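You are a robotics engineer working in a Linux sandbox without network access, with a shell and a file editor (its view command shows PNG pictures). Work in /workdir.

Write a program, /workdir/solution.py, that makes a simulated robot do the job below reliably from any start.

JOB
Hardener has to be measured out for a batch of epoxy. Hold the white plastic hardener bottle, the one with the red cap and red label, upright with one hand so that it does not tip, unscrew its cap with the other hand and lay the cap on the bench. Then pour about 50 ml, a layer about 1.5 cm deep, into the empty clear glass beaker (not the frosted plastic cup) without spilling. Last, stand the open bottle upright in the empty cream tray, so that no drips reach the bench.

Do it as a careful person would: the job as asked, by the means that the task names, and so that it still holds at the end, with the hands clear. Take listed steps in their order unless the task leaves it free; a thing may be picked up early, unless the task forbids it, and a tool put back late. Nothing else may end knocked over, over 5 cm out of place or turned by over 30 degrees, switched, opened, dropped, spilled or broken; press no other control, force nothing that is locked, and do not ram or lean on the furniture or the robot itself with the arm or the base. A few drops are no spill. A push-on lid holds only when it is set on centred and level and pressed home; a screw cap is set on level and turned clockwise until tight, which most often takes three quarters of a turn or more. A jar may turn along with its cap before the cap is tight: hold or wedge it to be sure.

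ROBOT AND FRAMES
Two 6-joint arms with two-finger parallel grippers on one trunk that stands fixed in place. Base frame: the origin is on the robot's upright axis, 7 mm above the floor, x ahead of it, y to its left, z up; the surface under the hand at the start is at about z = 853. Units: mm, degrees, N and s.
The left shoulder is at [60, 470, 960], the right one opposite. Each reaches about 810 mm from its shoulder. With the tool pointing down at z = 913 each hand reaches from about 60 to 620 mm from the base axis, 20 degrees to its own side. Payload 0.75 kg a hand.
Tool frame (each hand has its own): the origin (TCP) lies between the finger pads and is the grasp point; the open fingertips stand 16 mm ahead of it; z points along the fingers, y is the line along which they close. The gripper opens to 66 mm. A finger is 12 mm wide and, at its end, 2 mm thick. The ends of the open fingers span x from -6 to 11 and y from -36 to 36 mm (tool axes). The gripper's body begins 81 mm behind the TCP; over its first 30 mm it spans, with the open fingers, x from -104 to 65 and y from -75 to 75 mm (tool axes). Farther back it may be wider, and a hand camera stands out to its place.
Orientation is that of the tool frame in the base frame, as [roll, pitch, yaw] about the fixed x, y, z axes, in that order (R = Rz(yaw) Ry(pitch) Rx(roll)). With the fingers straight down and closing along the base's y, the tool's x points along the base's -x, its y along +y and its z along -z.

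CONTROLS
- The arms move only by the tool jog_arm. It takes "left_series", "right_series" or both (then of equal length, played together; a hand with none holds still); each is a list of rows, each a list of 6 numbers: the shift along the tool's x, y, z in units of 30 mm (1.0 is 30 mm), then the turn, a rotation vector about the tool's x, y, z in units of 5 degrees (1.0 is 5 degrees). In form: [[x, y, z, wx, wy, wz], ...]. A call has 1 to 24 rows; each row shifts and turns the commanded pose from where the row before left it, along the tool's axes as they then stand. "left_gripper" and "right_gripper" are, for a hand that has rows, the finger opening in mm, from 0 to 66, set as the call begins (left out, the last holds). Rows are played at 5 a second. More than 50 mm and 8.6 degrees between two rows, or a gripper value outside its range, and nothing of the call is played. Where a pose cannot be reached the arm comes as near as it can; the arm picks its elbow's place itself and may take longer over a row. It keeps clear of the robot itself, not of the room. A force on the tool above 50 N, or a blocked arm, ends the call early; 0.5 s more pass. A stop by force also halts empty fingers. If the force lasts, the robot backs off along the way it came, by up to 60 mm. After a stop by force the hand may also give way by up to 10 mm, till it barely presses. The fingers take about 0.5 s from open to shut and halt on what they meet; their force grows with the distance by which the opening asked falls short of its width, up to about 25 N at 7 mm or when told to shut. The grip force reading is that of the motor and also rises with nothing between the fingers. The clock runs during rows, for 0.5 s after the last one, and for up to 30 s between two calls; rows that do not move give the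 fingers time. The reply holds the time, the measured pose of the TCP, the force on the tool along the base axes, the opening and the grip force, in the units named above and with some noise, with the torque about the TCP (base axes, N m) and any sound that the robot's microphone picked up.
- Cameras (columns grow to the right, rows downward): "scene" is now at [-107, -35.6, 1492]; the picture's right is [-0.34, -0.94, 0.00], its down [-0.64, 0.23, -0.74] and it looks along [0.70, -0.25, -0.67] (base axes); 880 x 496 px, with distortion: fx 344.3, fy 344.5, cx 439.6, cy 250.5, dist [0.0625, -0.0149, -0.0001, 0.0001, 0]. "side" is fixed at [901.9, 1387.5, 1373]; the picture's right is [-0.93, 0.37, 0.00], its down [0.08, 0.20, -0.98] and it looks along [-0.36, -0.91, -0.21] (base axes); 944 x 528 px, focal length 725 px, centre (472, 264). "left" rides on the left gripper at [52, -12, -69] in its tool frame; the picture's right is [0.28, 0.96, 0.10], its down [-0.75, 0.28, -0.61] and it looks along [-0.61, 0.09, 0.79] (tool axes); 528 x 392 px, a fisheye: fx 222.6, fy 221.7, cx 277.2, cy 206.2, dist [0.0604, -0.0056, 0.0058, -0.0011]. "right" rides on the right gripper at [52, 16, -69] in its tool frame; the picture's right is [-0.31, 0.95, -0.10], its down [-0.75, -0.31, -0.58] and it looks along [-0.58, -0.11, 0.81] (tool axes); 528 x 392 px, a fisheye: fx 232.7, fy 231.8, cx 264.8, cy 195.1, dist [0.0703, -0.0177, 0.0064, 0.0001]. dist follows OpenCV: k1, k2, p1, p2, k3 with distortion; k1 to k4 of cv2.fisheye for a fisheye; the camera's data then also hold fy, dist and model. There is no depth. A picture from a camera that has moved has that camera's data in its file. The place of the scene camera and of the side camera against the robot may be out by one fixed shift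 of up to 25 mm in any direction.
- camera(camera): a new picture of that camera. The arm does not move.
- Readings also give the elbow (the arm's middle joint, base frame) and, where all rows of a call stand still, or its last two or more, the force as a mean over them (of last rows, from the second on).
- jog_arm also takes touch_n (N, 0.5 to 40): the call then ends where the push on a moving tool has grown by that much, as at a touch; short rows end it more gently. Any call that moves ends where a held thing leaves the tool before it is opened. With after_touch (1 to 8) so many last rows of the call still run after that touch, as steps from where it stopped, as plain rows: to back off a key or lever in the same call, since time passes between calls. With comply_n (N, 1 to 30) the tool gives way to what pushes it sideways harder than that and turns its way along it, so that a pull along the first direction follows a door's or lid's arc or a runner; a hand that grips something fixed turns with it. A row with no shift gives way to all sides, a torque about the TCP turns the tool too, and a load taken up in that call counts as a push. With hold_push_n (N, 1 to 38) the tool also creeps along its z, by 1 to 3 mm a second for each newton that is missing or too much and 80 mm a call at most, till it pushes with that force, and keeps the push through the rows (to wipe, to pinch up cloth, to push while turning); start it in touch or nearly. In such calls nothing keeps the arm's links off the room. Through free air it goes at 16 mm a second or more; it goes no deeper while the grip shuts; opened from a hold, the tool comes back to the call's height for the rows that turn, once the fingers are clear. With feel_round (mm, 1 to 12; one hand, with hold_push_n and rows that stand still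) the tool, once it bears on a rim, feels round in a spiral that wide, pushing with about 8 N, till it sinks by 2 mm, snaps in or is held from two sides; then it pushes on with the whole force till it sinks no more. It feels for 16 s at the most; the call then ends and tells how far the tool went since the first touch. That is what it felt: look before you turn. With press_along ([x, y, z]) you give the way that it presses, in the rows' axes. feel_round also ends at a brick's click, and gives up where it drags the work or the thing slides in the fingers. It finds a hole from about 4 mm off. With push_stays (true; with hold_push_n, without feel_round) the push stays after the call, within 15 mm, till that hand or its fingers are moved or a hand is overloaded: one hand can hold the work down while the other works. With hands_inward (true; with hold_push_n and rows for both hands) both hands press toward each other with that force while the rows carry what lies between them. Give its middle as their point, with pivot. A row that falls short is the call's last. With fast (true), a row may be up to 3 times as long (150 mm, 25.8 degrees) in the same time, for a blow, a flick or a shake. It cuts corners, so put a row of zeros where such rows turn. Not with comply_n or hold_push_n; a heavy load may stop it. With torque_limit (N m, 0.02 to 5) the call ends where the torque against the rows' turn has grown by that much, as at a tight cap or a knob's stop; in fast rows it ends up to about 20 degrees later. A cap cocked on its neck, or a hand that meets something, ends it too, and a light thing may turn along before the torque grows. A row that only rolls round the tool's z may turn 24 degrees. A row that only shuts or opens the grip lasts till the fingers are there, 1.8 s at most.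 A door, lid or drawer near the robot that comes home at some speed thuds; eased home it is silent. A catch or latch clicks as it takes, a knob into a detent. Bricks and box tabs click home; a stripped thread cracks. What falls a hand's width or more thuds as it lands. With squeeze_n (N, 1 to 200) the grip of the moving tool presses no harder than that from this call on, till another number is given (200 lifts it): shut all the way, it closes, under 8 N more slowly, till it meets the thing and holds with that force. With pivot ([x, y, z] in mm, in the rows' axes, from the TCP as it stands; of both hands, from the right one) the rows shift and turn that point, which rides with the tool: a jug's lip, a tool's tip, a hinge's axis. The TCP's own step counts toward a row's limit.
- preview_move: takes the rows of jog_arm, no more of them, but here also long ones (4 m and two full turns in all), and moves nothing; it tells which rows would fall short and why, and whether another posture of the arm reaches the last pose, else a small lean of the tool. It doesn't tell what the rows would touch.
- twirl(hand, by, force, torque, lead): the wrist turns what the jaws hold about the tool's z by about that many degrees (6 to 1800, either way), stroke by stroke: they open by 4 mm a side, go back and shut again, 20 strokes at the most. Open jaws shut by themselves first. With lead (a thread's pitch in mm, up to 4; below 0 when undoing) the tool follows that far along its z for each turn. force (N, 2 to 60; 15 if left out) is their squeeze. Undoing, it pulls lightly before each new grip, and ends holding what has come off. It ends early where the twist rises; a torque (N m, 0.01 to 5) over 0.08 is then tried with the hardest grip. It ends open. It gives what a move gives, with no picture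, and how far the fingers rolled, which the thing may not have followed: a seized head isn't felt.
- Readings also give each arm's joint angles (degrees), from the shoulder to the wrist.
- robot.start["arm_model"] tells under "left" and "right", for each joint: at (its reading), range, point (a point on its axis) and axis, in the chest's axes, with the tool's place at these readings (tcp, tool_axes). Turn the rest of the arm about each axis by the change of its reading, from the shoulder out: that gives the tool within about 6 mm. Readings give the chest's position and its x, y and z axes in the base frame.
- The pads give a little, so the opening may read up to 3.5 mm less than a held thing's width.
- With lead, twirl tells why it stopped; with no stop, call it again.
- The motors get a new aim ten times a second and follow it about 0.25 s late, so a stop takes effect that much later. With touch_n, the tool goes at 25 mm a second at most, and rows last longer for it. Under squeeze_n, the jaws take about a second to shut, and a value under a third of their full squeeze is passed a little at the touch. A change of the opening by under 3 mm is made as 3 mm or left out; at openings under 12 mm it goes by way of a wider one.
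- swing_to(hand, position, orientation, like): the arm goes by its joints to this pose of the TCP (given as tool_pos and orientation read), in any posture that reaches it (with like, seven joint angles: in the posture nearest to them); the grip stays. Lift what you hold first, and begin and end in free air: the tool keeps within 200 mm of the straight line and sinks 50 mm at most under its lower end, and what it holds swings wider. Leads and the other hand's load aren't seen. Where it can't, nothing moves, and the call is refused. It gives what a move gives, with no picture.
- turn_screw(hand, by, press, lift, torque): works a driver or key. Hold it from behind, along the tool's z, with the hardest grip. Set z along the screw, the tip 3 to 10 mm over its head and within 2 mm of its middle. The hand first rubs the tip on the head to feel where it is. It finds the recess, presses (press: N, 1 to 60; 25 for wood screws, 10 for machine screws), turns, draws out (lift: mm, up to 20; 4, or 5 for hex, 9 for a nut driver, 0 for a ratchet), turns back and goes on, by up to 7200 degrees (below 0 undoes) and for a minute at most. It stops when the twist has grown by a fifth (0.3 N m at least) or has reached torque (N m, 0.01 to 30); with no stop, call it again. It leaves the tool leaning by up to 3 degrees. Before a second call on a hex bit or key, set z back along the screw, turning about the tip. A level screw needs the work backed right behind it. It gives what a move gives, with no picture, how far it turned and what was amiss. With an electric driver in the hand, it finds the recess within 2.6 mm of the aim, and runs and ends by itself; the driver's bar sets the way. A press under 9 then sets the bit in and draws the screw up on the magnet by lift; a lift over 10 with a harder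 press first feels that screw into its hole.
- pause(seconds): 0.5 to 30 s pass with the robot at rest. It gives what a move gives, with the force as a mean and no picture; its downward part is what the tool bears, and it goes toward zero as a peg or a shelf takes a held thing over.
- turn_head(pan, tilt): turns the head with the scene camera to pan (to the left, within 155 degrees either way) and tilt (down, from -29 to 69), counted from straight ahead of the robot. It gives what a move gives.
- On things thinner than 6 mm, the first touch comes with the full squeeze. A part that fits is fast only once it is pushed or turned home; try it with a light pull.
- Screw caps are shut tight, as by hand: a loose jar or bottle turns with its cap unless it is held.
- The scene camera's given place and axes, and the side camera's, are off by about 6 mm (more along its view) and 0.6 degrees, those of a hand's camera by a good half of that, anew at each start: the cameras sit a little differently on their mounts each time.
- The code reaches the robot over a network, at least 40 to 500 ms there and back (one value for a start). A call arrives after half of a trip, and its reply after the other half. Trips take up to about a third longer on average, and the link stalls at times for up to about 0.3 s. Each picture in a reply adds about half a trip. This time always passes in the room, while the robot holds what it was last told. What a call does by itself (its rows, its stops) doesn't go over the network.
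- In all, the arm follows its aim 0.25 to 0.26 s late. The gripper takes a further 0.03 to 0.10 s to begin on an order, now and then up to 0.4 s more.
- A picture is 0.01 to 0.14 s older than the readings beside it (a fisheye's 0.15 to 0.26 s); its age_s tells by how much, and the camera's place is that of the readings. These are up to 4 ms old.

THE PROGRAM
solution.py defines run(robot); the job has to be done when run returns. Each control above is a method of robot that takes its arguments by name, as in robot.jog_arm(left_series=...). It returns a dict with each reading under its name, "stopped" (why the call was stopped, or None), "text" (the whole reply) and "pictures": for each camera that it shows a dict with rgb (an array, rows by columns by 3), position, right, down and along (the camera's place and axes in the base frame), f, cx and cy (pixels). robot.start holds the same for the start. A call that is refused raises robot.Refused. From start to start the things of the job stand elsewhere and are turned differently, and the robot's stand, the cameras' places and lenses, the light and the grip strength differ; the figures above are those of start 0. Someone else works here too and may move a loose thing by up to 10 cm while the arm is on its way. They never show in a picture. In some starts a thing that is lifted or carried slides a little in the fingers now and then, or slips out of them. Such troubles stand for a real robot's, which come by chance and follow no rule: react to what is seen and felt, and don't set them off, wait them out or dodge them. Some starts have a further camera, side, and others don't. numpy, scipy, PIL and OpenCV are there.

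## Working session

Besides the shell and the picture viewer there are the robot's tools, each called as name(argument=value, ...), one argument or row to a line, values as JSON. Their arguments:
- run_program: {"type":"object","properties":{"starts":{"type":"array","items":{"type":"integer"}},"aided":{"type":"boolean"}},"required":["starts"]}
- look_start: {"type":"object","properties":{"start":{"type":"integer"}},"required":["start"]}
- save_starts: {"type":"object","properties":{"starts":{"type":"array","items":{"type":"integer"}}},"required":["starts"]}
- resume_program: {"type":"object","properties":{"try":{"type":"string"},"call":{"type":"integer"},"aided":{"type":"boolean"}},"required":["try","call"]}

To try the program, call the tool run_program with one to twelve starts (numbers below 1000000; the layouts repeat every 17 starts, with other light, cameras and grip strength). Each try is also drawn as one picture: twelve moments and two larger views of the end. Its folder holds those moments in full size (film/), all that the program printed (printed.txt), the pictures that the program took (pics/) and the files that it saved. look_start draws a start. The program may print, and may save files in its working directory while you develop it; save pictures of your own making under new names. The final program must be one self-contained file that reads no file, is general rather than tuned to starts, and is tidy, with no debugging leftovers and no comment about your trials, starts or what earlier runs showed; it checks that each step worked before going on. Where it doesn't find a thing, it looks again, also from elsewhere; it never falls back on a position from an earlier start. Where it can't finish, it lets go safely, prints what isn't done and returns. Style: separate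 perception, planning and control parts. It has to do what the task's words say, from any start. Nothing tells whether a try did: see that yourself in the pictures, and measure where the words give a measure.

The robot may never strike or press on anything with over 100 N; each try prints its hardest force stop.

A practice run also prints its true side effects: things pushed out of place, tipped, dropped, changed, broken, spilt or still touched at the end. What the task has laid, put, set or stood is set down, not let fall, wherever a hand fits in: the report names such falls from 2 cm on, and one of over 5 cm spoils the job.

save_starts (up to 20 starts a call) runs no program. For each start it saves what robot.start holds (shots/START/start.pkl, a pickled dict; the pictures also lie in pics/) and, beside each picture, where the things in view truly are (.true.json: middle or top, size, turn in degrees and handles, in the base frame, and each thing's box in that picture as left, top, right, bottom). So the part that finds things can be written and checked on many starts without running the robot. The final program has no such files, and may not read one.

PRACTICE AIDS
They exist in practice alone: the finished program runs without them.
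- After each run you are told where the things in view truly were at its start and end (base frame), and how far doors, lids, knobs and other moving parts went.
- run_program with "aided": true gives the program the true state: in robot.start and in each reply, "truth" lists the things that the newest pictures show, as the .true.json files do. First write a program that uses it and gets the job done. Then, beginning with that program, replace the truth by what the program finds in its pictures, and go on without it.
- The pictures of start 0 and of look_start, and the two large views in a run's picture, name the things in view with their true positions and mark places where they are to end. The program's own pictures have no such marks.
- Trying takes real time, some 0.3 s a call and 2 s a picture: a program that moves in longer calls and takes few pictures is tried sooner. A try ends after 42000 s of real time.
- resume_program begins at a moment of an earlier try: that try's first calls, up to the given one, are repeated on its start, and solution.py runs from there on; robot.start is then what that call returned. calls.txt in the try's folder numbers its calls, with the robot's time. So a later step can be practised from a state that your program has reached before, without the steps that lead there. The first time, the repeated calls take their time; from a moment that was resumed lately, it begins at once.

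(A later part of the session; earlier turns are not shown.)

```bash
cd /workdir/dev; cat p10_view.py
```

```text
# ======================================================================================
# Perception
# ======================================================================================

RED_EDGE, PALE_EDGE, ANY_EDGE, DARK_LINE = range(4)


def blur(image, sigma):
    return cv2.GaussianBlur(image, (0, 0), sigma)


def sample(image, pixels):
    """Bilinear samples at a 2D array of pixels; zero outside of the picture."""
    return cv2.remap(image, np.clip(pixels, -1e4, 1e4).astype(np.float32), None, cv2.INTER_LINEAR)


def pick(image, pixels):
    """The values at the nearest pixels."""
    x, y = np.moveaxis(np.clip(np.round(pixels), 0, np.array(image.shape[1::-1]) - 1).astype(int), -1, 0)
    return image[y, x]


def disc(radius):
    return cv2.getStructuringElement(cv2.MORPH_ELLIPSE, (2 * radius + 1,) * 2)


def widen(mask, margin):
    return cv2.dilate(mask.astype(np.uint8), disc(margin)) > 0


def gradient(image):
    return np.stack([cv2.Scharr(image, -1, 1, 0), cv2.Scharr(image, -1, 0, 1)], -1) / 32


class View:
    """A picture with its lens and the pose of its camera."""

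    def __init__(self, picture, correction=Pose()):
        self.rgb = np.asarray(picture["rgb"], np.float32)
        u, _, vt = np.linalg.svd(np.array([picture[k] for k in ("right", "down", "along")], float).T)
        self.pose = correction @ Pose(picture["position"], u @ vt)
        self.focal = np.array([picture["f"], picture.get("fy", picture["f"])], float)
        self.centre = np.array([picture["cx"], picture["cy"]], float)
        self.fisheye = picture.get("model") == "fisheye"
        self.lens = np.r_[picture.get("dist", []), np.zeros(5)][:5]
        self.hidden = np.zeros(self.rgb.shape[:2], bool)  # pixels that the robot covers
        self.tones = None                                 # see Bench.relate
        self._blurred = {}

    def project(self, points):
        x, y, z = np.moveaxis(self.pose.inward(points), -1, 0)
        k = self.lens
        if self.fisheye:
            radius = np.maximum(np.hypot(x, y), 1e-9)
            angle = np.minimum(np.arctan2(radius, z), 1.7)
            s = angle * angle
            gain = angle * (1 + s * (k[0] + s * (k[1] + s * (k[2] + s * k[3])))) / radius
            u, v = x * gain, y * gain
        else:
            x, y = x / np.maximum(z, 1), y / np.maximum(z, 1)
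            s = np.minimum(x * x + y * y, 2.5)
            gain = 1 + s * (k[0] + s * (k[1] + s * k[4]))
            u = x * gain + 2 * k[2] * x * y + k[3] * (s + 2 * x * x)
            v = y * gain + 2 * k[3] * x * y + k[2] * (s + 2 * y * y)
        return np.stack([u, v], -1) * self.focal + self.centre

    def shows(self, pixels):
        size = np.array(self.rgb.shape[1::-1])
        return np.all((pixels > 2) & (pixels < size - 3), axis=-1) & ~pick(self.hidden, pixels)

    def cover(self, *clouds, margin=0):
        """The pixels of convex solids, each given by points."""
        mask = np.zeros(self.hidden.shape, np.uint8)
        for cloud in clouds:
            cv2.fillConvexPoly(mask, cv2.convexHull(np.round(self.project(cloud)).astype(np.int32)), 1)
        return widen(mask, margin)

    def cover_balls(self, balls, spare):
        return self.cover(*(ball[:3] + (ball[3] + spare) * BALL_SOLID for ball in balls))

    @cached_property
    def _fields(self):
        """For each kind of edge, its direction at every pixel, scaled by its clarity (0 to 1).

        Edges without a bright and a dark side are stored by their doubled angle.
        """
        image = blur(self.rgb, 0.8)
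        red, green, blue = np.moveaxis(image, -1, 0)
        light = blur(image.mean(2), 5)[..., None] + 40
        gx, gy = np.moveaxis(gradient(image), -1, 0)
        spread = np.stack([(gx * gx - gy * gy).mean(2), 2 * (gx * gy).mean(2)], -1)
        spread /= np.sqrt(np.linalg.norm(spread, axis=-1, keepdims=True)) + 1e-6
        bend = gradient(gradient(image.mean(2)))
        valley = np.stack([bend[..., 0, 0] - bend[..., 1, 1], 2 * bend[..., 0, 1]], -1)
        valley *= (bend[..., 0, 0] + bend[..., 1, 1] > 0)[..., None]
        fields = []
        for field, faint in ((-gradient(red - 2 * green + blue), 0.04), (gradient(red - blue), 0.025),
                             (spread, 0.025), (valley, 0.012)):
            field = field / light
            strongest = cv2.dilate(np.linalg.norm(field, axis=-1), np.ones((5, 5), np.uint8))
            fields.append(field / np.hypot(strongest, faint)[..., None])
        return fields

    def edge_match(self, kinds, pixels, normals, sigma=0):
        """How well the picture shows each expected edge; pixels is (tries, edges, 2)."""
        match = np.zeros(pixels.shape[:2], np.float32)
        for kind in np.unique(kinds):
            if (kind, sigma) not in self._blurred:
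                field = self._fields[kind]
                self._blurred[kind, sigma] = blur(field, sigma) * np.float32(np.hypot(1, sigma / 1.2)) if sigma else field
            own = kinds == kind
            nx, ny = normals[own].T
            wanted = np.c_[nx, ny] if kind in (RED_EDGE, PALE_EDGE) else np.c_[nx * nx - ny * ny, 2 * nx * ny]
            match[:, own] = (sample(self._blurred[kind, sigma], pixels[:, own]) * wanted).sum(-1)
        return match


# An outline is an array with one row for each piece of edge: point (3), tangent (3), kind.
# Seen from the eye, the thing lies to the right of the tangent.

def edge_rows(points, tangents, kind):
    return np.c_[points, unit(tangents), np.broadcast_to(kind, len(points))]


def flatten(points, eye, towards):
    """Perspective coordinates of points for an eye that looks at a given place."""
    local = (points - eye) @ turn_between(UP, towards - eye + [1e-3, 0, 0])
    return (1000 * local[:, :2] / np.maximum(local[:, 2:], 1)).astype(np.float32)


def silhouette(cloud, eye, kind, count):
    flat = flatten(cloud, eye, cloud.mean(0))
    hull = cv2.convexHull(flat, returnPoints=False)[:, 0]
    hull = np.r_[hull, hull[0]]
    run = np.r_[0, np.cumsum(np.linalg.norm(np.diff(flat[hull], axis=0), axis=1))]
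    at = (np.arange(count) + 0.5) * run[-1] / count

    def along(s):
        return np.stack([np.interp(s, run, c) for c in cloud[hull].T], -1)

    half = 0.3 * run[-1] / count
    return edge_rows(along(at), along(at + half) - along(at - half), kind)


def outside(outline, cloud, eye):
    """The part of an outline that is not seen against a convex solid."""
    hull = cv2.convexHull(flatten(cloud, eye, cloud.mean(0)))
    flat = flatten(outline[:, :3], eye, cloud.mean(0))
    return outline[[cv2.pointPolygonTest(hull, tuple(map(float, p)), False) < 0 for p in flat]]


def ring(height, radius, kind, count, sense=1):
    points = circle(height, radius, count)
    return edge_rows(points, sense * np.cross(UP, points), kind)


def facing(outline, eye):
    """The part of a ring on an upright cylinder that faces the eye."""
    points = outline[:, :3]
    return outline[(unit(points * [1, 1, 0]) * unit(eye - points)).sum(1) > 0.25]


def lathe(profile, count=48):
    return np.vstack([circle(height, radius, count) for height, radius in profile])


BODY_SOLID = lathe(BOTTLE_PROFILE)
NECK_SOLID = lathe(NECK_RING + ((BOTTLE_HEIGHT, MOUTH_RADIUS),))
CAP_SOLID = lathe(((0, CAP_RADIUS), (CAP_HEIGHT - 1, CAP_RADIUS), (CAP_HEIGHT, CAP_RADIUS - 1)))
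BEAKER_SOLID = lathe(((0, BEAKER_RADIUS - 1), (BEAKER_HEIGHT, BEAKER_RADIUS - 1)))
TRAY_SOLID = np.vstack([lathe(((1, TRAY_CORNER), (TRAY_HEIGHT, TRAY_CORNER)), 16) + [*(TRAY_HALF - TRAY_CORNER) * (x, y), 0]
                        for x in (-1, 1) for y in (-1, 1)])
BALL_SOLID = lathe([(np.cos(a), np.sin(a)) for a in np.linspace(0, np.pi, 7)], 12)


def bottle_outline(eye, capped=True):
    head = np.vstack([NECK_SOLID, CAP_SOLID + (CAP_TOP - CAP_HEIGHT) * UP]) if capped else NECK_SOLID
    sides = outside(silhouette(BODY_SOLID, eye, ANY_EDGE, 90), head, eye)
    top = silhouette(head, eye, RED_EDGE if capped else ANY_EDGE, 50)
    if eye[2] < NECK_RING[0][0]:
        top = outside(top, BODY_SOLID, eye)
    if not capped:
        top = np.vstack([top[top[:, 2] > NECK_RING[1][0] + 1], facing(ring(*NECK_RING[1], DARK_LINE, 48), eye)])
    bands = [facing(ring(height, BOTTLE_RADIUS, RED_EDGE, 48, sense), eye) for height, sense in zip(LABEL_BAND, (-1, 1))]
    return np.vstack([sides, top] + bands)


def cap_outline(eye):
    return silhouette(CAP_SOLID, eye, RED_EDGE, 50)


def beaker_outline(eye):
    walls = silhouette(BEAKER_SOLID, eye, ANY_EDGE, 40)
    return np.vstack([ring(BEAKER_HEIGHT, BEAKER_RADIUS, DARK_LINE, 64), walls[walls[:, 2] < BEAKER_HEIGHT - 5]])


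def tray_outline(eye):
    return silhouette(TRAY_SOLID, eye, PALE_EDGE, 80)


def finger_outline(eye):
    rows = []
    for side in (-1, 1):
        for a, b in FINGER_EDGES * [1, side, 1]:
            share = np.linspace(0.08, 0.92, int(np.linalg.norm(b - a) / 3.5) + 3)[:, None]
            rows.append(edge_rows(a + share * (b - a), np.tile(b - a, (len(share), 1)), ANY_EDGE))
    return np.vstack(rows)


def place_outline(view, shape, pose, whole=False):
    """The visible (or whole) outline of a thing: its points, their normals in the picture and their kinds."""
    outline = shape(pose.inward(view.pose.place))
    points = pose.outward(outline[:, :3])
    pixels = view.project(points)
    tangents = unit(view.project(points + 0.1 * outline[:, 3:6] @ pose.axes.T) - pixels)
    seen = view.shows(pixels) | whole
    return points[seen], (tangents[:, ::-1] * [1, -1])[seen], outline[seen, 6].astype(int)


def nudged(pose, step, pivot):
    """The pose after a shift (3) and a turn (3) about a pivot."""
    rotation = turn(step[3:])
    return Pose(pivot + rotation @ (pose.place - pivot) + step[:3], rotation @ pose.axes)


class Sighting:
    """A shape's outline in one picture: its pixels, and how they move with each row of freedom."""

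    OFFSETS = np.arange(-3, 3.01, 0.125)

    def __init__(self, view, shape, pose, freedom, pivot):
        points, self.normals, self.kinds = place_outline(view, shape, pose)
        moves = freedom[:, None, :3] + np.cross(np.radians(freedom[:, None, 3:]), points - pivot)
        self.view, self.pixels = view, view.project(points)
        self.slopes = (view.project(points + 1e-3 * moves) - self.pixels) * 1e3

    def match(self, tries, sigma):
        return self.view.edge_match(self.kinds, self.pixels + np.tensordot(tries, self.slopes, 1), self.normals, sigma)

    def equations(self, tolerance):
        """For each point: the trust in the nearest edge, the gap to it, and how each freedom closes that gap."""
        match = self.view.edge_match(self.kinds, self.pixels + self.OFFSETS[:, None, None] * self.normals, self.normals)
        gaps = self.OFFSETS[match.argmax(0)]
        weights = np.clip(2 * match.max(0) - 0.5, 0, 1) * np.clip(1 - (gaps / (1.5 * tolerance)) ** 2, 0, 1) ** 2
        return np.vstack([weights, gaps, (self.slopes * self.normals).sum(-1)])


def sightings(views, *model):
    return [sighting for sighting in (Sighting(view, *model) for view in views) if len(sighting.pixels) >= 12]


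def search_pose(views, shape, pose, freedom, pivot, rng):
    """Coarse to fine random search for the pose whose outline lies best on the edges."""
    spread, total = np.eye(len(freedom)), np.zeros(len(freedom))
    for sigma in (6, 4, 2.5, 1.5, 1):
        seen = sightings(views, shape, pose, freedom, pivot)
        if not seen or sigma > max(1, *(np.sqrt((each.slopes ** 2).sum(0).mean()) for each in seen)):
            continue
        best = np.zeros(len(freedom))
        for _ in range(2):
            tries = rng.multivariate_normal(best, spread, 1200)
            score = np.hstack([each.match(tries, sigma) for each in seen]).mean(1)
            elite = tries[np.argsort(0.004 * ((tries + total) ** 2).sum(1) - score)[:40]]
            best, spread = elite[:15].mean(0), 1.6 * np.atleast_2d(np.cov(elite.T)) + 0.01 * spread
        pose, total = nudged(pose, best @ freedom, pivot), total + best
    return pose, total


@dataclass
class Fit:
    pose: Pose
    support: float          # the share of the outline that the pictures confirm
    steps: np.ndarray       # how much of each freedom was used
    covariance: np.ndarray  # of the steps


def fit_pose(views, shape, guess, freedom, pivot=None, attempts=2):
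    """Fit a shape to pictures. Each row of freedom is a likely shift (3) and turn (3) from the guess."""
    pivot = guess.place if pivot is None else pivot
    fits = []
    for attempt in range(attempts):
        pose, total = search_pose(views, shape, guess, freedom, pivot, np.random.default_rng(attempt))
        support, certainty = 0.0, np.eye(len(freedom))
        for tolerance in (2.5, 2, 1.5, 1.5, 1.2, 1.2, 1.2):
            seen = sightings(views, shape, pose, freedom, pivot)
            if not seen:
                break
            equations = np.hstack([each.equations(tolerance) for each in seen])
            weights, gaps, rows = equations[0], equations[1], equations[2:]
            certainty = (rows * weights) @ rows.T + np.eye(len(rows))
            step = np.linalg.solve(certainty, rows @ (weights * gaps) - total)
            pose, total, support = nudged(pose, step @ freedom, pivot), total + step, float(weights.mean())
        fits.append(Fit(pose, support, total, np.linalg.inv(certainty)))
    return max(fits, key=lambda fit: fit.support)


def together(things):
    """One shape made of several things."""
    def outline(eye):
        parts = [(thing.shape(thing.pose.inward(eye)), thing.pose) for thing in things]
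        return np.vstack([np.c_[pose.outward(rows[:, :3]), rows[:, 3:6] @ pose.axes.T, rows[:, 6]] for rows, pose in parts])
    return outline
```

```bash
cd /workdir/dev; cat p20_find.py
```

```text
def grid(reach, step):
    """Level offsets that cover a square."""
    line = np.arange(-reach, reach + step / 2, step)
    return np.stack(np.meshgrid(line, line, [0.0]), -1).reshape(-1, 3)


# Tests on a pixel's warmth, tint and brightness, each as a log ratio to that of the bench.

def is_wood(warmth, tint, brightness):
    return (np.where(warmth > 0, warmth / 0.33, warmth / 0.15) ** 2 + (tint / 0.08) ** 2 + (brightness / 0.75) ** 2) < 1


def is_see_through(warmth, tint, brightness):
    return (warmth > -0.25) & (abs(tint) < 0.12) & (abs(brightness + 0.25) < 0.45)


def is_pale(warmth, tint, brightness):
    return (warmth < -0.15) & (abs(tint) < 0.15) & (brightness > -0.15)


def is_red(warmth, tint, brightness):
    return (warmth > 0.1) & (tint > 0.25) & (brightness > -1.1)


@dataclass
class Thing:
    name: str
    shape: callable
    solid: np.ndarray
    colour: callable   # a test that the pixels of its core pass
    core: np.ndarray
    oblong: bool = False
    support: float = 0.48  # the share of its outline that a picture has to confirm
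    usual_support: float = 0.0
    pose: Pose = None  # of the middle of its foot; None while it does not stand at a known place

    @property
    def freedom(self):
        return np.diag([3.0, 3.0, 0, 0, 0, 3.0])[[0, 1, 5] if self.oblong else [0, 1]]

    def in_sight(self, view):
        return float(view.shows(view.project(self.pose.outward(self.solid))).mean())


class Bench:
    """What the head camera has shown: the things of the job, the bare wood and the room that other things take."""

    CELL, CORNER, SIZE = 6.0, np.array([80.0, -660.0, 0.0]), (140, 230, 66)

    def __init__(self):
        self.height = 858.0
        self.bottle = Thing("bottle", bottle_outline, np.vstack([BODY_SOLID, NECK_SOLID]), is_pale,
                            lathe(((5, 15), (25, 15), (80, 8))))
        self.beaker = Thing("beaker", beaker_outline, BEAKER_SOLID, is_see_through, lathe(((10, 20), (35, 20), (60, 20))))
        self.tray = Thing("tray", tray_outline, TRAY_SOLID, is_pale, grid(45, 9) * [1.5, 1, 0] + 10 * UP, oblong=True)
        self.cap = Thing("cap", cap_outline, CAP_SOLID, is_red, circle(8, 10))
        self.cells = np.stack(np.meshgrid(*map(np.arange, self.SIZE[:2]), [0], indexing="ij"), -1)[:, :, 0] * self.CELL + self.CORNER
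        self.bare = np.zeros(self.SIZE[:2], bool)
        self.relief = np.zeros(self.SIZE[:2], np.float32)
        self._room = self._gaps = None

    @property
    def middle(self):
        return np.array([480.0, 30.0, self.height])

    @property
    def things(self):
        return [thing for thing in (self.bottle, self.beaker, self.tray, self.cap) if thing.pose]

    def relate(self, view, balls):
        """Give a view the warmth, tint and brightness of its pixels against the wood, and hide the robot's balls in it."""
        tones = np.log(blur(view.rgb, 0.8) + 8) @ np.float32([[1, 0, -1], [0.5, -1, 0.5], [1 / 3] * 3]).T
        robot, pixels = view.cover_balls(balls, 25), view.project(self.middle + grid(120, 4) * [1, 2.5, 0])
        samples = pick(tones, pixels[view.shows(pixels)])
        warm = samples[:, 0] > np.percentile(samples[:, 0], 90) - 0.2
        view.tones = warmth, _, brightness = np.moveaxis(tones - np.median(samples[warm], axis=0), -1, 0)
        view.hidden = widen(robot & (warmth < -0.15) & (brightness < -0.2), 3)
        return view

    def confirms(self, view, thing, fit):
        pixels = view.project(fit.pose.outward(thing.core))
        colour = pick(thing.colour(*view.tones), pixels[view.shows(pixels)])
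        return fit.support > thing.support and len(colour) > 0.4 * len(pixels) and colour.mean() > 0.55

    def search(self, view, thing, middle, reach, depth=0.0):
        """Search a square of the bench for a thing; depth is the doubt about its distance from the camera."""
        colour = thing.colour(*view.tones)
        offsets, found = grid(50, 5 if thing.oblong else 10 / 3), []
        for place in middle + grid(100 * np.ceil(reach / 100 - 0.5), 100):
            for heading in np.arange(0, 180, 7.5) if thing.oblong else [0]:
                pose = Pose(place, turn([0, 0, heading]))
                points, normals, kinds = place_outline(view, thing.shape, pose, whole=True)
                score = view.edge_match(kinds, view.project(points + offsets[:, None]), normals, 1.5 if thing.oblong else 1).mean(1)
                score *= 0.2 + pick(colour, view.project(pose.outward(thing.core[::5]) + offsets[:, None])).mean(1)
                found.append((score.max(), pose.shifted(offsets[score.argmax()])))
        fits = []
        for _, pose in sorted(found, key=lambda entry: -entry[0])[:5]:
            along = np.r_[depth * unit(pose.place - view.pose.place), 0, 0, 0]
            fits.append(fit_pose([view], thing.shape, pose, np.vstack([thing.freedom, along])))
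        dbg('  search', thing.name, [(round(f.support, 2), f.pose.place.round().tolist(), bool(self.confirms(view, thing, f))) for f in fits])
        return max((fit for fit in fits if self.confirms(view, thing, fit)), key=lambda fit: fit.support, default=None)

    def discover(self, view):
        """Find the things of the job, and by their size in the picture the bench's height. Tells if all were found."""
        things = (self.bottle, self.tray, self.beaker)
        fits = [self.search(view, thing, self.middle, 450, depth=20) for thing in things]
        if not all(fits):
            return False
        self.height = float(np.average([fit.pose.place[2] for fit in fits], weights=(2, 2, 1)))
        for thing, fit in zip(things, fits):
            ray = fit.pose.outward(thing.solid.mean(0)) - view.pose.place
            guess = fit.pose.shifted(ray * (self.height - fit.pose.place[2]) / ray[2])
            thing.pose, thing.usual_support = fit_pose([view], thing.shape, guess, thing.freedom).pose, fit.support
        return True

    def track(self, view, thing):
        """Find a thing again. Tells how far it has moved, or None if it is not to be seen."""
        fit = fit_pose([view], thing.shape, thing.pose, thing.freedom)
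        staying = fit.support if np.linalg.norm(fit.steps) < 1.5 else 0.0
        if staying < max(thing.support, 0.8 * thing.usual_support):
            dbg('  track doubt', thing.name, round(fit.support, 2), fit.steps, 'sight', round(thing.in_sight(view), 2))
            found = self.search(view, thing, thing.pose.place, 150)
            if found and found.support > staying + 0.1:
                fit = found
            elif staying < 0.3:
                return None
        dbg('  track', thing.name, round(fit.support, 2), fit.pose.place - thing.pose.place, 'sight', round(thing.in_sight(view), 2))
        moved = float(np.linalg.norm(fit.pose.place - thing.pose.place))
        if moved > 2.5:
            thing.pose = fit.pose
        return moved

    def chart(self, view, covered):
        """Map the bare wood, and how high anything else may stand on each cell; covered cells stay as they were."""
        known = view.cover(*(thing.pose.outward(thing.solid) for thing in self.things), margin=4)
        foreign = cv2.morphologyEx(np.uint8(~is_wood(*view.tones)), cv2.MORPH_OPEN, disc(1))
        foreign = (cv2.morphologyEx(foreign, cv2.MORPH_CLOSE, disc(2)) > 0) & ~known
        pixels = view.project(self.cells + self.height * UP)
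        seen = view.shows(pixels) & ~pick(covered, pixels)
        self.bare = np.where(seen, pick(~foreign & ~known & (view.tones[2] > -0.45), pixels), self.bare)
        labels = ndimage.label(cv2.erode(np.uint8(self.bare), disc(2)))[0]
        largest = labels == np.argmax(np.bincount(labels.ravel(), minlength=2)[1:]) + 1
        top = cv2.fillConvexPoly(np.zeros(labels.shape, np.uint8), cv2.convexHull(cv2.findNonZero(np.uint8(largest))), 1)
        self.bare &= widen(top, 2)
        rising = np.maximum.accumulate(top > 0)
        self.relief[~rising] = 0
        for height in np.arange(0, self.SIZE[2], 0.5) * self.CELL:
            pixels = view.project(self.cells[rising] + (self.height + height) * UP)
            seen = view.shows(pixels) & ~pick(covered, pixels)
            going = seen & pick(foreign, pixels)
            self.relief[rising] = np.where(seen & ~going, height, np.maximum(self.relief[rising], height))
            rising[rising] = going
        self._room = self._gaps = None

    def footprint(self, thing):
        corners = (thing.pose.outward(thing.solid) - self.CORNER)[:, 1::-1] / self.CELL
        return cv2.fillConvexPoly(np.zeros(self.SIZE[:2], np.uint8), cv2.convexHull(np.round(corners).astype(np.int32)), 1) > 0

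    def room(self, places):
        """The distance from places on the bench to the nearest cell that is neither bare nor under the bottle."""
        if self._room is None:
            free = self.bare | widen(self.footprint(self.bottle), 2) if self.bottle.pose else self.bare
            self._room = ndimage.distance_transform_edt(free) * self.CELL
        return pick(self._room, (places - self.CORNER)[..., 1::-1] / self.CELL)

    def gaps(self, balls):
        """The distance from balls to all that stands on the bench, the bottle aside. Bulky things may have handles."""
        if self._gaps is None:
            relief = cv2.dilate(self.relief, disc(1))
            for thing in self.things:
                if thing is not self.bottle:
                    relief = np.maximum(relief, self.footprint(thing) * thing.solid[:, 2].max())
            heights = np.arange(self.SIZE[2]) * self.CELL
            bulky = cv2.morphologyEx(np.uint8(self.relief > 200), cv2.MORPH_OPEN, np.ones((3, 20), np.uint8))
            taken = (heights < relief[..., None]) | (widen(bulky, 7)[..., None] & (heights > 130))
            self._gaps = np.float32(ndimage.distance_transform_edt(~taken) * self.CELL)
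        index = (balls[:, :3] - self.CORNER - self.height * UP) / self.CELL
        return ndimage.map_coordinates(self._gaps, index.T, order=1, mode="nearest") - balls[:, 3]


class Gauge:
    """Measures the hardener in the beaker by the edges that come into the picture of a camera that stands still.

    Its colour changes with what it mirrors. Its surface always shows as a new edge on the near and the far wall.
    """

    STEP = 0.25
    HEIGHTS = np.arange(-16, 46, STEP)
    SHIFTS = np.arange(-9, 9.1, 1.5)  # of the beaker, across the view
    PUDDLE = 3.5                      # the depth at which the hardener covers the floor

    def __init__(self, view, foot, depth):
        facing = bearing(view.pose.place - foot)
        arcs = BEAKER_BORE * np.array([[level(facing + side + a) for a in range(-66, 67, 4)] for side in (0, 180)])
        places = foot + self.SHIFTS[:, None, None] * level(facing + 90) + self.HEIGHTS[:, None] * UP
        self.walls = view.project(places[:, :, None] + arcs[:, None, None])
        self.floor = view.cover(foot + circle(BEAKER_FLOOR + depth, BEAKER_BORE), margin=3)
        self.upward = np.float32(unit(view.project(foot + 10 * UP) - view.project(foot)))
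        self.first = self.slopes(view)
        self.first_near = self.profiles(np.linalg.norm(self.first, axis=-1))[0]
        self.before = self.depth = depth
        self.near_sum = np.zeros(self.first_near.shape)
        self.votes = np.zeros(len(self.SHIFTS))

    def slopes(self, view):
        return gradient(np.log(blur(view.rgb, 0.7) + 8)) @ self.upward

    def new_edges(self, view):
        slopes = self.slopes(view)
        now, first, change = (np.linalg.norm(s, axis=-1) for s in (slopes, self.first, slopes - self.first))
        return np.minimum(now, np.maximum(change - 0.3 * first, 0))

    def profiles(self, edges):
        """The clarity of edges on the near and the far wall, by shift and height."""
        rows = sample(np.sqrt(edges), self.walls.reshape(-1, *self.walls.shape[3:])).mean(1)
        return rows.reshape(self.walls.shape[:3])

    def bottom(self, shift):
        """The height of the floor's near edge, which lies about where the new edges begin."""
        near = self.near_sum[shift]
        guess = BEAKER_FLOOR if self.before else self.HEIGHTS[np.argmax(near > 0.45 * near.max())] + 1
        return self.HEIGHTS[np.argmax(self.first_near[shift] * np.exp(-((self.HEIGHTS - guess) / 3.5) ** 2))]

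    def read(self, view):
        edges = self.new_edges(view)
        near, far = self.profiles(edges)
        noise = np.percentile([near, far], 10)
        near, far = np.maximum(near - noise, 0), np.maximum(far - noise, 0)
        wet = float((cv2.medianBlur(edges, 3)[self.floor] > 0.04 + 2.5 * noise ** 2).mean())
        far = ndimage.maximum_filter1d(far, 7)
        rings = near * np.maximum(far - 0.5 * ndimage.shift(far, (0, -5 / self.STEP), order=0, mode="nearest"), 0)
        rings /= 1 + (np.maximum(self.HEIGHTS - BEAKER_FLOOR - self.depth - 8, 0) / 6) ** 2
        dbg('     gauge wet %.3f ring %.4f noise %.3f' % (wet, rings.max(), noise))
        if self.depth == self.before and wet < 0.04:
            return self.depth
        self.depth = max(self.depth, self.PUDDLE * min(1.0, 2 * wet))
        if rings.max() > 0.02:
            self.votes += rings.max(1)
            self.near_sum += near * rings.max()
            shift = np.argmax(self.votes)
            top, bottom = self.HEIGHTS[np.argmax(rings[shift])], self.bottom(shift)
            dbg('     gauge shift %.1f top %.2f bottom %.2f' % (self.SHIFTS[shift], top, bottom))
            self.depth = max(min(self.depth, self.PUDDLE), float(top - bottom))
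        return self.depth
```

```bash
cd /workdir/dev; cat p30_plan.py; cat p50_control.py
```

```text
# ======================================================================================
# Planning
# ======================================================================================

PARKED = {"left": Pose([250, 400, 1130], hand_axes(-55, 75)), "right": Pose([250, -400, 1130], hand_axes(55, 75))}
GRIP_HEIGHT, GRIP_DIP = 82.0, 10.0
APPROACH = ((85, 140), (85, 5), (55, 0), (25, 0), (0, 0))  # (back, up) on the way to the grip on the bottle
RETREAT = ((20, 25), (40, 85), (70, 150))
STROKE = 90.0         # of the hand that unscrews
CAP_LIFT = 36.0       # takes the cap clear of the neck
STATION_RISE = 75.0   # the bottle comes to the beaker this far above where it pours
DRY_RISE = 22.0       # and stays this far above it until the lower finger has swung clear of the rim
DRY_TILT, AIM_TILT, LAST_TILT = 45.0, 60.0, 103.0
TRAY_HOVER = 45.0
WATCH_RISE = 150.0


def body_grip(place, heading):
    """The hand on the body of a bottle that stands at a place."""
    return Pose(place + GRIP_HEIGHT * UP + 3 * level(heading), hand_axes(heading, GRIP_DIP))


def drawn_back(pose, back, up):
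    return pose.shifted(up * UP - back * level(bearing(pose.z)))


def cap_grip(place, heading, dip=90.0):
    """The hand on the cap of a bottle that stands at a place."""
    axes = hand_axes(heading, dip)
    return Pose(place + (CAP_TOP - 6.5) * UP - 9 * axes[:, 2], axes)


def backed_off(pose, distance):
    return pose.shifted(-distance * pose.z)


def rolled(pose, angle):
    return pose @ Pose(axes=turn([0, 0, angle]))


def standing(held, place, axes):
    """The pose of a hand, near the given axes, that has what it holds upright at a place."""
    axes = turn_between(axes @ held.z, UP) @ axes
    return Pose(place - axes @ held.place, axes)


def pouring_station(held, beaker, axes):
    """The pose from which a mere roll of the hand brings the bottle's lip over the middle of the beaker."""
    bottle = rolled(Pose(axes=axes), 85) @ held
    lip = bottle.outward((BOTTLE_HEIGHT + 4) * UP) + MOUTH_RADIUS * unit(bottle.z * bottle.z[2] - UP)
    return Pose(beaker + (BEAKER_HEIGHT + 36) * UP - lip, axes)


@cache
def capacities():
    """Tilts, and how much the bottle keeps at each."""
    inside = np.mgrid[-29:29:0.2, -29:30:2, 3:BOTTLE_HEIGHT:2.5].reshape(3, -1).T
    heights, radii = np.transpose(BOTTLE_PROFILE + ((BOTTLE_HEIGHT, MOUTH_RADIUS),))
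    inside = inside[np.hypot(*inside.T[:2]) < np.interp(inside[:, 2], heights, radii - BOTTLE_WALL)]
    x, _, z = (inside - [MOUTH_RADIUS - BOTTLE_WALL, 0, BOTTLE_HEIGHT]).T
    return np.sort(np.degrees(np.arctan2(-z, -x))), np.arange(len(x), 0, -1) / 1000


def tilt_step(tilt, amount):
    """The further tilt that lets an amount out of a bottle that is about to run."""
    tilts, kept = capacities()
    return float(np.interp(amount - np.interp(tilt, tilts, kept), -kept, tilts) - tilt)


def shortfall(value, wanted, scale):
    return float(np.sum(np.square(np.clip(wanted - value, 0, None) / scale)))


def cheapest(options, what):
    """The best of (cost, plan) options."""
    cost, plan = min(options, key=lambda option: option[0], default=(np.inf, None))
    dbg('  plan', what, round(cost, 1))
    if cost == np.inf:
        raise Trouble(f"there is no free way {what}")
    return plan


class Planner:
    """Chooses places, grips and ways that the arms reach with ease and that keep them clear of everything."""

    def __init__(self, bench, left, right):
        self.bench, self.left, self.right = bench, left, right

    def strains(self, arm, poses, load=NO_BALLS, others=NO_BALLS, sights=NO_BALLS, twist=0.0):
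        """How badly each of a sequence of poses suits an arm. The load is in the tool frame."""
        costs = []
        for pose in poses:
            joints = arm.joints_for(pose, twist)
            if joints is None:
                return np.array([np.inf])
            twist, own = joints[3], arm.balls(joints)
            balls = np.vstack([own, pose.carry(load)])
            gaps = np.minimum(self.bench.gaps(balls), gaps_between(balls, others))
            if gaps.min() < -12:
                return np.array([np.inf])
            costs.append(shortfall(gaps, 28, 9) + shortfall(gaps.min(), 8, 2)
                         + shortfall(gaps_between(own, sights).min(), 0, 12)
                         + shortfall(joints[2] - arm.kinematics.crook, 48, 8) + shortfall(abs(joints[4]), 20, 7)
                         + shortfall(abs(joints[:, None] - arm.kinematics.limits), 10, 3))
        return np.array(costs)

    def outward(self, arm, place):
        return bearing(place - arm.kinematics.shoulder)

    def free_places(self, near, room):
        """Places with that much bare wood around them, the nearest first."""
        places = near * [1, 1, 0] + self.bench.height * UP + grid(360, 20)
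        places = places[self.bench.room(places) > room]
        return places[np.argsort(np.linalg.norm(places - near, axis=1))]

    def route(self, arm, goal, held, load, others=NO_BALLS, onward=()):
        """The cost and the corners of the best way to carry a thing: up, across, perhaps by a bend, and down."""
        def raised(pose, height):
            return pose.shifted(max(0.0, self.bench.height + height - (pose @ held).place[2]) * UP)

        start = arm.pose
        best, across = (np.inf, None), level(bearing(goal.place - start.place) + 90)
        ways = product((30, 75, 125, 175), (30, 75, 125, 175), (0, -90, 90), (0.5, 0.1, 0.9))
        for effort, (first, last, bend, share) in sorted(((w[0] + w[1] + abs(w[2])) / 100 + abs(w[3] - 0.5), w) for w in ways):
            if effort > best[0]:
                break
            begin, end = raised(start, first), raised(goal, last)
            middle = Pose((begin.place + end.place) / 2 + bend * across, between(begin, end, share).axes)
            corners = [start, begin, middle, end, goal]
            way = through(corners, 40)
            cost = effort + self.strains(arm, [*way, *onward], held.carry(load), others, twist=arm.joints[3])[:len(way)].sum() / 4
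            best = min(best, (cost, corners), key=lambda option: option[0])
        return best

    def hold_options(self, place):
        for swerve in range(-40, 41, 10):
            grip = body_grip(place, self.outward(self.left, place) + swerve)
            poses = [drawn_back(grip, *step) for step in APPROACH[:2] + ((0, 0), (0, 30))]
            yield self.strains(self.left, poses).max() + (swerve / 30) ** 2, grip

    def unscrew_options(self, place, others):
        for swerve in range(-150, 61, 30):
            grip = cap_grip(place, self.outward(self.right, place) + swerve)
            poses = [backed_off(grip, CAP_LIFT)] + [rolled(grip, -share * STROKE) for share in (0, 0.5, 1)]
            yield self.strains(self.right, poses, others=others).max() + ((swerve + 45) / 150) ** 2, grip

    def workplace(self):
        """Where both hands can work on the bottle: where it stands, unless another place is clearly better."""
        here, options = self.bench.bottle.pose.place, [(np.inf, None)]
        for place in [here, *self.free_places(here, 64)]:
            effort = 0 if place is here else 4 + np.linalg.norm(place - here) / 100
            if effort > min(cost for cost, _ in options):
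                break
            above = backed_off(cap_grip(place, self.outward(self.right, place)), CAP_LIFT)
            effort += self.strains(self.right, [above]).max()
            if effort < np.inf:
                options.append((effort + min(cost for cost, _ in self.hold_options(place)), place))
        return cheapest(options, "to work on the bottle")

    def hold(self):
        return cheapest(self.hold_options(self.bench.bottle.pose.place), "to hold the bottle")

    def unscrewing(self):
        return cheapest(self.unscrew_options(self.bench.bottle.pose.place, self.left.balls()), "to the cap")

    def fetching(self, place):
        """The grip on the cap that takes the closed bottle to a place, and the pose that sets it down there."""
        here, options = self.bench.bottle.pose.place, []
        for dip, swerve in product(range(90, 39, -10), (0, -25, 25)):
            grips = [cap_grip(spot, self.outward(self.right, spot) + swerve, dip) for spot in (here, place)]
            poses = [pose for grip in grips for pose in (backed_off(grip, CAP_LIFT), grip, grip.shifted(30 * UP))]
            options.append((self.strains(self.right, poses).max() + (90 - dip) / 15 + abs(swerve) / 25, grips))
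        return cheapest(options, "to move the bottle")

    def cap_route(self, held):
        """The way from over the bottle to a free place for the cap."""
        arm, bottle, options = self.right, self.bench.bottle.pose, [(np.inf, None)]
        others = np.vstack([self.left.balls(), bottle.carry(BOTTLE_BALLS)]) + [0, 0, 0, 12]
        for place in self.free_places(bottle.place, 45):
            effort = np.linalg.norm(place - bottle.place) / 100
            if effort > min(cost for cost, _ in options):
                break
            effort += shortfall(self.bench.room(place), 75, 12)
            effort += shortfall(np.linalg.norm(place - self.bench.beaker.pose.place), 240, 60)
            for swerve in (0, -45, -90):
                goal = standing(held, place, turn([0, 0, swerve]) @ arm.pose.axes)
                poses = [goal.shifted(height * UP) for height in (170, 85, 0)]
                options.append((effort - swerve / 200 + self.strains(arm, poses, others=others).max(), goal))
        goal = cheapest(options, "to lay the cap down")
        return cheapest([self.route(arm, goal, held, CAP_BALLS, others - [0, 0, 0, 12])], "to carry the cap")

    def sight_lines(self, eye, targets):
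        """Balls along the lines from the head camera to (x, y, z, radius) targets."""
        return np.vstack([np.linspace(target, [*eye, 0], 30)[1:18] for target in targets])

    def pouring(self, held, eye):
        """The way of the bottle to the beaker, and the pose from which the other hand's camera watches the level."""
        arm, beaker, load, options = self.left, self.bench.beaker.pose.place, held.carry(BOTTLE_BALLS), []
        sights = self.sight_lines(eye, [[*beaker + BEAKER_HEIGHT * UP, 30], [*beaker + (BEAKER_HEIGHT + 60) * UP, 25]])
        for swerve in range(-60, 61, 10):
            axes = standing(held, beaker, hand_axes(self.outward(arm, beaker) + swerve, GRIP_DIP)).axes
            station = pouring_station(held, beaker, axes)
            poses = [rolled(station.shifted(rise * UP), tilt) for rise, tilt in (
                (STATION_RISE, 0), (STATION_RISE, DRY_TILT), (DRY_RISE, DRY_TILT), (0, AIM_TILT), (0, 80), (0, LAST_TILT))]
            options.append((self.strains(arm, poses, load).mean() + self.strains(arm, poses[:4], sights=sights).mean() * 2, poses))
        routes = []
        for cost, poses in sorted(options, key=lambda option: option[0])[:4]:
            effort, corners = self.route(arm, poses[0], held, BOTTLE_BALLS, onward=poses)
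            routes.append((cost + effort, (corners, poses)))
        corners, poses = cheapest(routes, "to the beaker")
        others = np.vstack([pose.carry(np.vstack([HAND_BALLS, load])) for pose in poses])
        options = []
        for swerve, dip, distance in product(range(-60, 61, 15), (40, 50, 60), (110, 140, 180)):
            heading = self.outward(self.right, beaker) + swerve
            watch = Pose(beaker + 48 * UP - distance * level(heading), hand_axes(heading, dip))
            poses = [watch.shifted(share * WATCH_RISE * UP) for share in (1, 0.5, 0)]
            cost = self.strains(self.right, poses, others=others).max() + self.strains(self.right, [watch], sights=sights).max()
            cost += shortfall(self.bench.room(beaker - 85 * level(heading)), 20, 10)
            options.append((cost + distance / 25 + abs(swerve) / 60 + abs(dip - 50) / 15, watch))
        return corners, cheapest(options, "to watch the beaker")

    def tray_route(self, held):
        """The way of the bottle to just above its place in the tray."""
        arm, options = self.left, []
        for x, y, swerve in product((-30, -15, 0, 15, 30), (-9, 0, 9), range(-60, 61, 10)):
            place = self.bench.tray.pose.outward([x, y, TRAY_FLOOR])
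            grip = standing(held, place, hand_axes(self.outward(arm, place) + swerve, GRIP_DIP))
            hover = grip.shifted(TRAY_HOVER * UP)
            cost = self.strains(arm, [hover, grip], held.carry(BOTTLE_BALLS[2:])).max()
            retreat = [drawn_back(grip, *step) for step in RETREAT]
            options.append((cost + self.strains(arm, retreat).mean() + (x / 20) ** 2 + (y / 5) ** 2, hover))
        routes = []
        for cost, hover in sorted(options, key=lambda option: option[0])[:6]:
            effort, corners = self.route(arm, hover, held, BOTTLE_BALLS)
            routes.append((cost + effort, corners))
        return cheapest(routes, "to the tray")


# ======================================================================================
# Control
# ======================================================================================

JOINT_PLAY = np.array([0.13, 0.8, 0.33, 0.1, 0.15, 0.2])  # a joint trails its aim by this much when it turns
STILL = [0.0] * 6


class Rig:
    """The robot with its newest readings."""

    def __init__(self, robot):
        self.robot, self.readings = robot, robot.start

    def do(self, control, **arguments):
        self.readings = getattr(self.robot, control)(**arguments)
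        return self.readings

    def picture(self, camera):
        return self.robot.camera(camera=camera)["pictures"][camera]


class Arm:
    """One arm, driven in the frame in which the things are located.

    The hand does not lie where the motors report it. Its camera tells the errors: an offset for each
    joint, a shift of the whole arm, and a small remainder that holds near the place of the last look.
    """

    def __init__(self, rig, hand):
        self.rig, self.hand = rig, hand
        self.kinematics = Kinematics(rig.robot.start, hand)
        self.errors = np.zeros(9)
        self.doubt = np.diag([0.8, 1.0, 1.5, 3.0, 3.0, 3.0, 12.0, 12.0, 12.0])  # rows of likely errors
        self.remainder = Pose()
        self.mount = Pose()  # from the camera's stated seat on the hand to its true one
        self.aim = self.reading
        self.sag = np.zeros(6)
        self.sense = np.zeros(6)  # the way in which each joint turned last

    def read(self, name):
        return self.rig.readings[f"{self.hand}_{name}"]

    @property
    def reading(self):
        return Pose(self.read("tool_pos"), Rotation.from_euler("xyz", self.read("orientation"), degrees=True).as_matrix())

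    @property
    def joints(self):
        coarse = np.array(self.read("joint angles"))[Kinematics.USED] * self.kinematics.signs
        fine = self.kinematics.joints(self.reading, coarse[3])
        return fine if fine is not None and abs(fine - coarse).max() < 3 else coarse

    @property
    def pose(self):
        return self.remainder @ self.pose_with(self.errors)

    @property
    def width(self):
        return self.read("gripper_width")

    def pose_with(self, errors):
        return self.kinematics.pose(self.joints + errors[:6]).shifted(errors[6:])

    def joints_for(self, pose, twist=0.0):
        joints = self.kinematics.joints((self.remainder.inverse() @ pose).shifted(-self.errors[6:]), twist)
        return None if joints is None else joints - self.errors[:6]

    def balls(self, joints=None):
        balls = self.kinematics.balls((self.joints if joints is None else joints) + self.errors[:6])
        return (self.remainder @ Pose(self.errors[6:])).carry(balls)

    def calibrate_camera(self, picture):
        """Find the camera's true seat from the open fingers in its picture."""
        view = View(picture, self.reading.inverse())
        fit = fit_pose([view], finger_outline, Pose(), np.diag([3.5] * 3 + [0.3] * 3), view.pose.place, 4)
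        if fit.support > 0.55:
            self.mount = fit.pose.inverse()
        return fit.support > 0.55

    def look(self):
        return View(self.rig.picture(self.hand), self.pose @ self.mount @ self.reading.inverse())

    def freedom(self):
        """The shifts and turns of the tool that its likely errors cause."""
        tool = self.pose_with(self.errors)
        moved = [self.pose_with(self.errors + 0.01 * row) for row in self.doubt]
        rows = [100 * np.r_[m.place - tool.place, turn_vector(m.axes @ tool.axes.T)] for m in moved]
        return np.vstack([rows, np.diag([2.0] * 3 + [0.6] * 3)])

    def learn(self, fit, tool, limit):
        """Take a fit as telling that the tool is at a pose, unless it is weak or moves the tool beyond a limit."""
        dbg('  learn', self.hand, round(fit.support, 2), 'moved', tool.place - self.pose.place, turn_vector(tool.axes @ self.pose.axes.T), 'chi', round(np.linalg.norm(fit.steps), 1))
        if fit.support < 0.3 or np.linalg.norm(tool.place - self.pose.place) > limit:
            return False
        self.errors = self.errors + fit.steps[:9] @ self.doubt
        self.doubt = np.linalg.cholesky(fit.covariance[:9, :9]).T @ self.doubt
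        self.remainder = tool @ self.pose_with(self.errors).inverse()
        return True

    def register(self, things, limit):
        """Look at things that stand at known places, and learn from it where the hand is."""
        tool = self.pose_with(self.errors)
        view = View(self.rig.picture(self.hand), tool @ self.mount @ self.reading.inverse())
        fit = fit_pose([view], together(things), Pose(), -self.freedom(), tool.place, 4)
        return self.learn(fit, fit.pose.inverse() @ tool, limit)

    def observe(self, view, shape, held, limit):
        """Learn where the hand is from how another camera shows what it holds."""
        tool = self.pose_with(self.errors)
        fit = fit_pose([view], shape, tool @ held, np.vstack([self.freedom(), 3 * np.eye(3, 6)]), tool.place, 4)
        return self.learn(fit, fit.pose @ held.inverse(), limit)

    def inspect(self, shape, held):
        """The pose, in the tool frame, at which the hand's own camera shows what it holds."""
        view = View(self.rig.picture(self.hand), self.mount @ self.reading.inverse())
        fit = fit_pose([view], shape, held, np.diag([4.0, 0.7, 2.5, 0, 2.0, 1.0]), np.zeros(3), 3)
        dbg('  inspect', round(fit.support, 2), fit.pose.outward(GRIP_HEIGHT * UP), fit.pose.z * 57.3, 'steps', fit.steps)
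        return fit.pose if fit.support > 0.3 else held

    def jog(self, rows, **options):
        return self.rig.do("jog_arm", **{f"{self.hand}_series": rows}, **options)

    def grip(self, opening, squeeze=200):
        self.jog([STILL] * 4, **{f"{self.hand}_gripper": float(opening)}, squeeze_n=squeeze)

    def holds(self, diameter):
        return diameter - 9 < self.width < diameter + 2

    def roll(self, angle, pace, rise=0.0):
        """Turn the last joint alone, by pace degrees a row, while the tool backs off by rise."""
        count = max(1, int(np.ceil(abs(angle) / pace)))
        stopped = self.jog([[0, 0, -rise / count / 30, 0, 0, angle / count / 5]] * count)["stopped"]
        self.aim = rolled(backed_off(self.aim, rise), angle)
        self.sense[5] = np.sign(angle)
        if stopped:
            self.resume()
            raise Trouble(f"the {self.hand} hand was stopped: {stopped}")

    def swing(self, goal):
        """Go by the joints, through free air."""
        joints = self.joints_for(goal)
        if joints is None:
            raise Trouble(f"the {self.hand} arm cannot reach {np.round(goal.place)}")
        self.sense = np.sign(joints - self.joints)
        self.aim = self.kinematics.pose(joints + self.sag)
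        self.rig.do("swing_to", hand=self.hand, position=self.aim.place.tolist(),
                    orientation=Rotation.from_matrix(self.aim.axes).as_euler("xyz", degrees=True).tolist(),
                    like=np.insert(joints * self.kinematics.signs, 2, 0).tolist())

    def follow(self, path, learn=True, **options):
        """Lead the tool through poses, one a row, with each joint's lag allowed for. Tells why it stopped early."""
        joints, rows, aim, sense, travel = self.joints, [], self.aim, self.sense, np.zeros(6)
        for pose in path:
            following = self.joints_for(pose, joints[3])
            if following is None:
                raise Trouble(f"the {self.hand} arm cannot reach {np.round(pose.place)}")
            step = following - joints
            travel = np.where(step * travel > 0, travel + step, step)
            sense = np.where(abs(travel) > 0.08, np.sign(travel), sense)
            joints, last, aim = following, aim, self.kinematics.pose(following + self.sag + sense * JOINT_PLAY)
            rows += rows_between(last, aim)
        rows.append(STILL)
        for first in range(0, len(rows), 24):
            stopped = self.jog(rows[first:first + 24], **options)["stopped"]
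            if stopped:
                self.resume()
                return stopped
        self.aim, self.sense = aim, sense
        dbg('SAG', self.hand, int(learn), len(rows), *np.round([*self.joints, *(self.sag + joints - self.joints + sense * JOINT_PLAY), *sense, *travel, self.width], 2))
        if learn:
            self.sag = np.clip(self.sag + joints - self.joints, -4, 4)
        return None

    def resume(self):
        """Take up the aim again after the robot has moved or stopped by itself."""
        self.aim = self.kinematics.pose(self.joints + self.sag + self.sense * JOINT_PLAY)

    def move(self, *corners, pace=20.0):
        stopped = self.follow(through([self.pose, *corners], pace))
        if stopped:
            raise Trouble(f"the {self.hand} hand was stopped: {stopped}")

    def settle(self, goal, pace=10.0, tolerance=1.5):
        for _ in range(4):
            self.move(goal, pace=pace)
            if np.linalg.norm(self.pose.place - goal.place) < tolerance:
                break
        dbg('  settle', self.hand, _, self.pose.place - goal.place, turn_vector(self.pose.axes @ goal.axes.T), 'q', self.joints)

    def set_down(self, goal):
        """Lower the hand to about a pose, in short steps, until what it holds bears on the surface."""
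        self.settle(goal.shifted(26 * UP), tolerance=3)
        self.move(goal.shifted(12 * UP), pace=5)
        for height in np.arange(9, -20, -2.5):
            aim = goal.shifted(height * UP)
            stopped = self.follow([aim], learn=False)
            dbg('     down', height, self.pose.place - aim.place, self.read('force'))
            if stopped or self.pose.place[2] - aim.place[2] > 4:
                self.follow([self.pose], learn=False)
                return
        raise Trouble(f"the {self.hand} hand met no surface")


def rows_between(start, end):
    rows = []
    for pose in straight(start, end, 33):
        step = start.inverse() @ pose
        rows.append(np.r_[step.place / 30, turn_vector(step.axes) / 5].tolist())
        start = pose
    return rows
```

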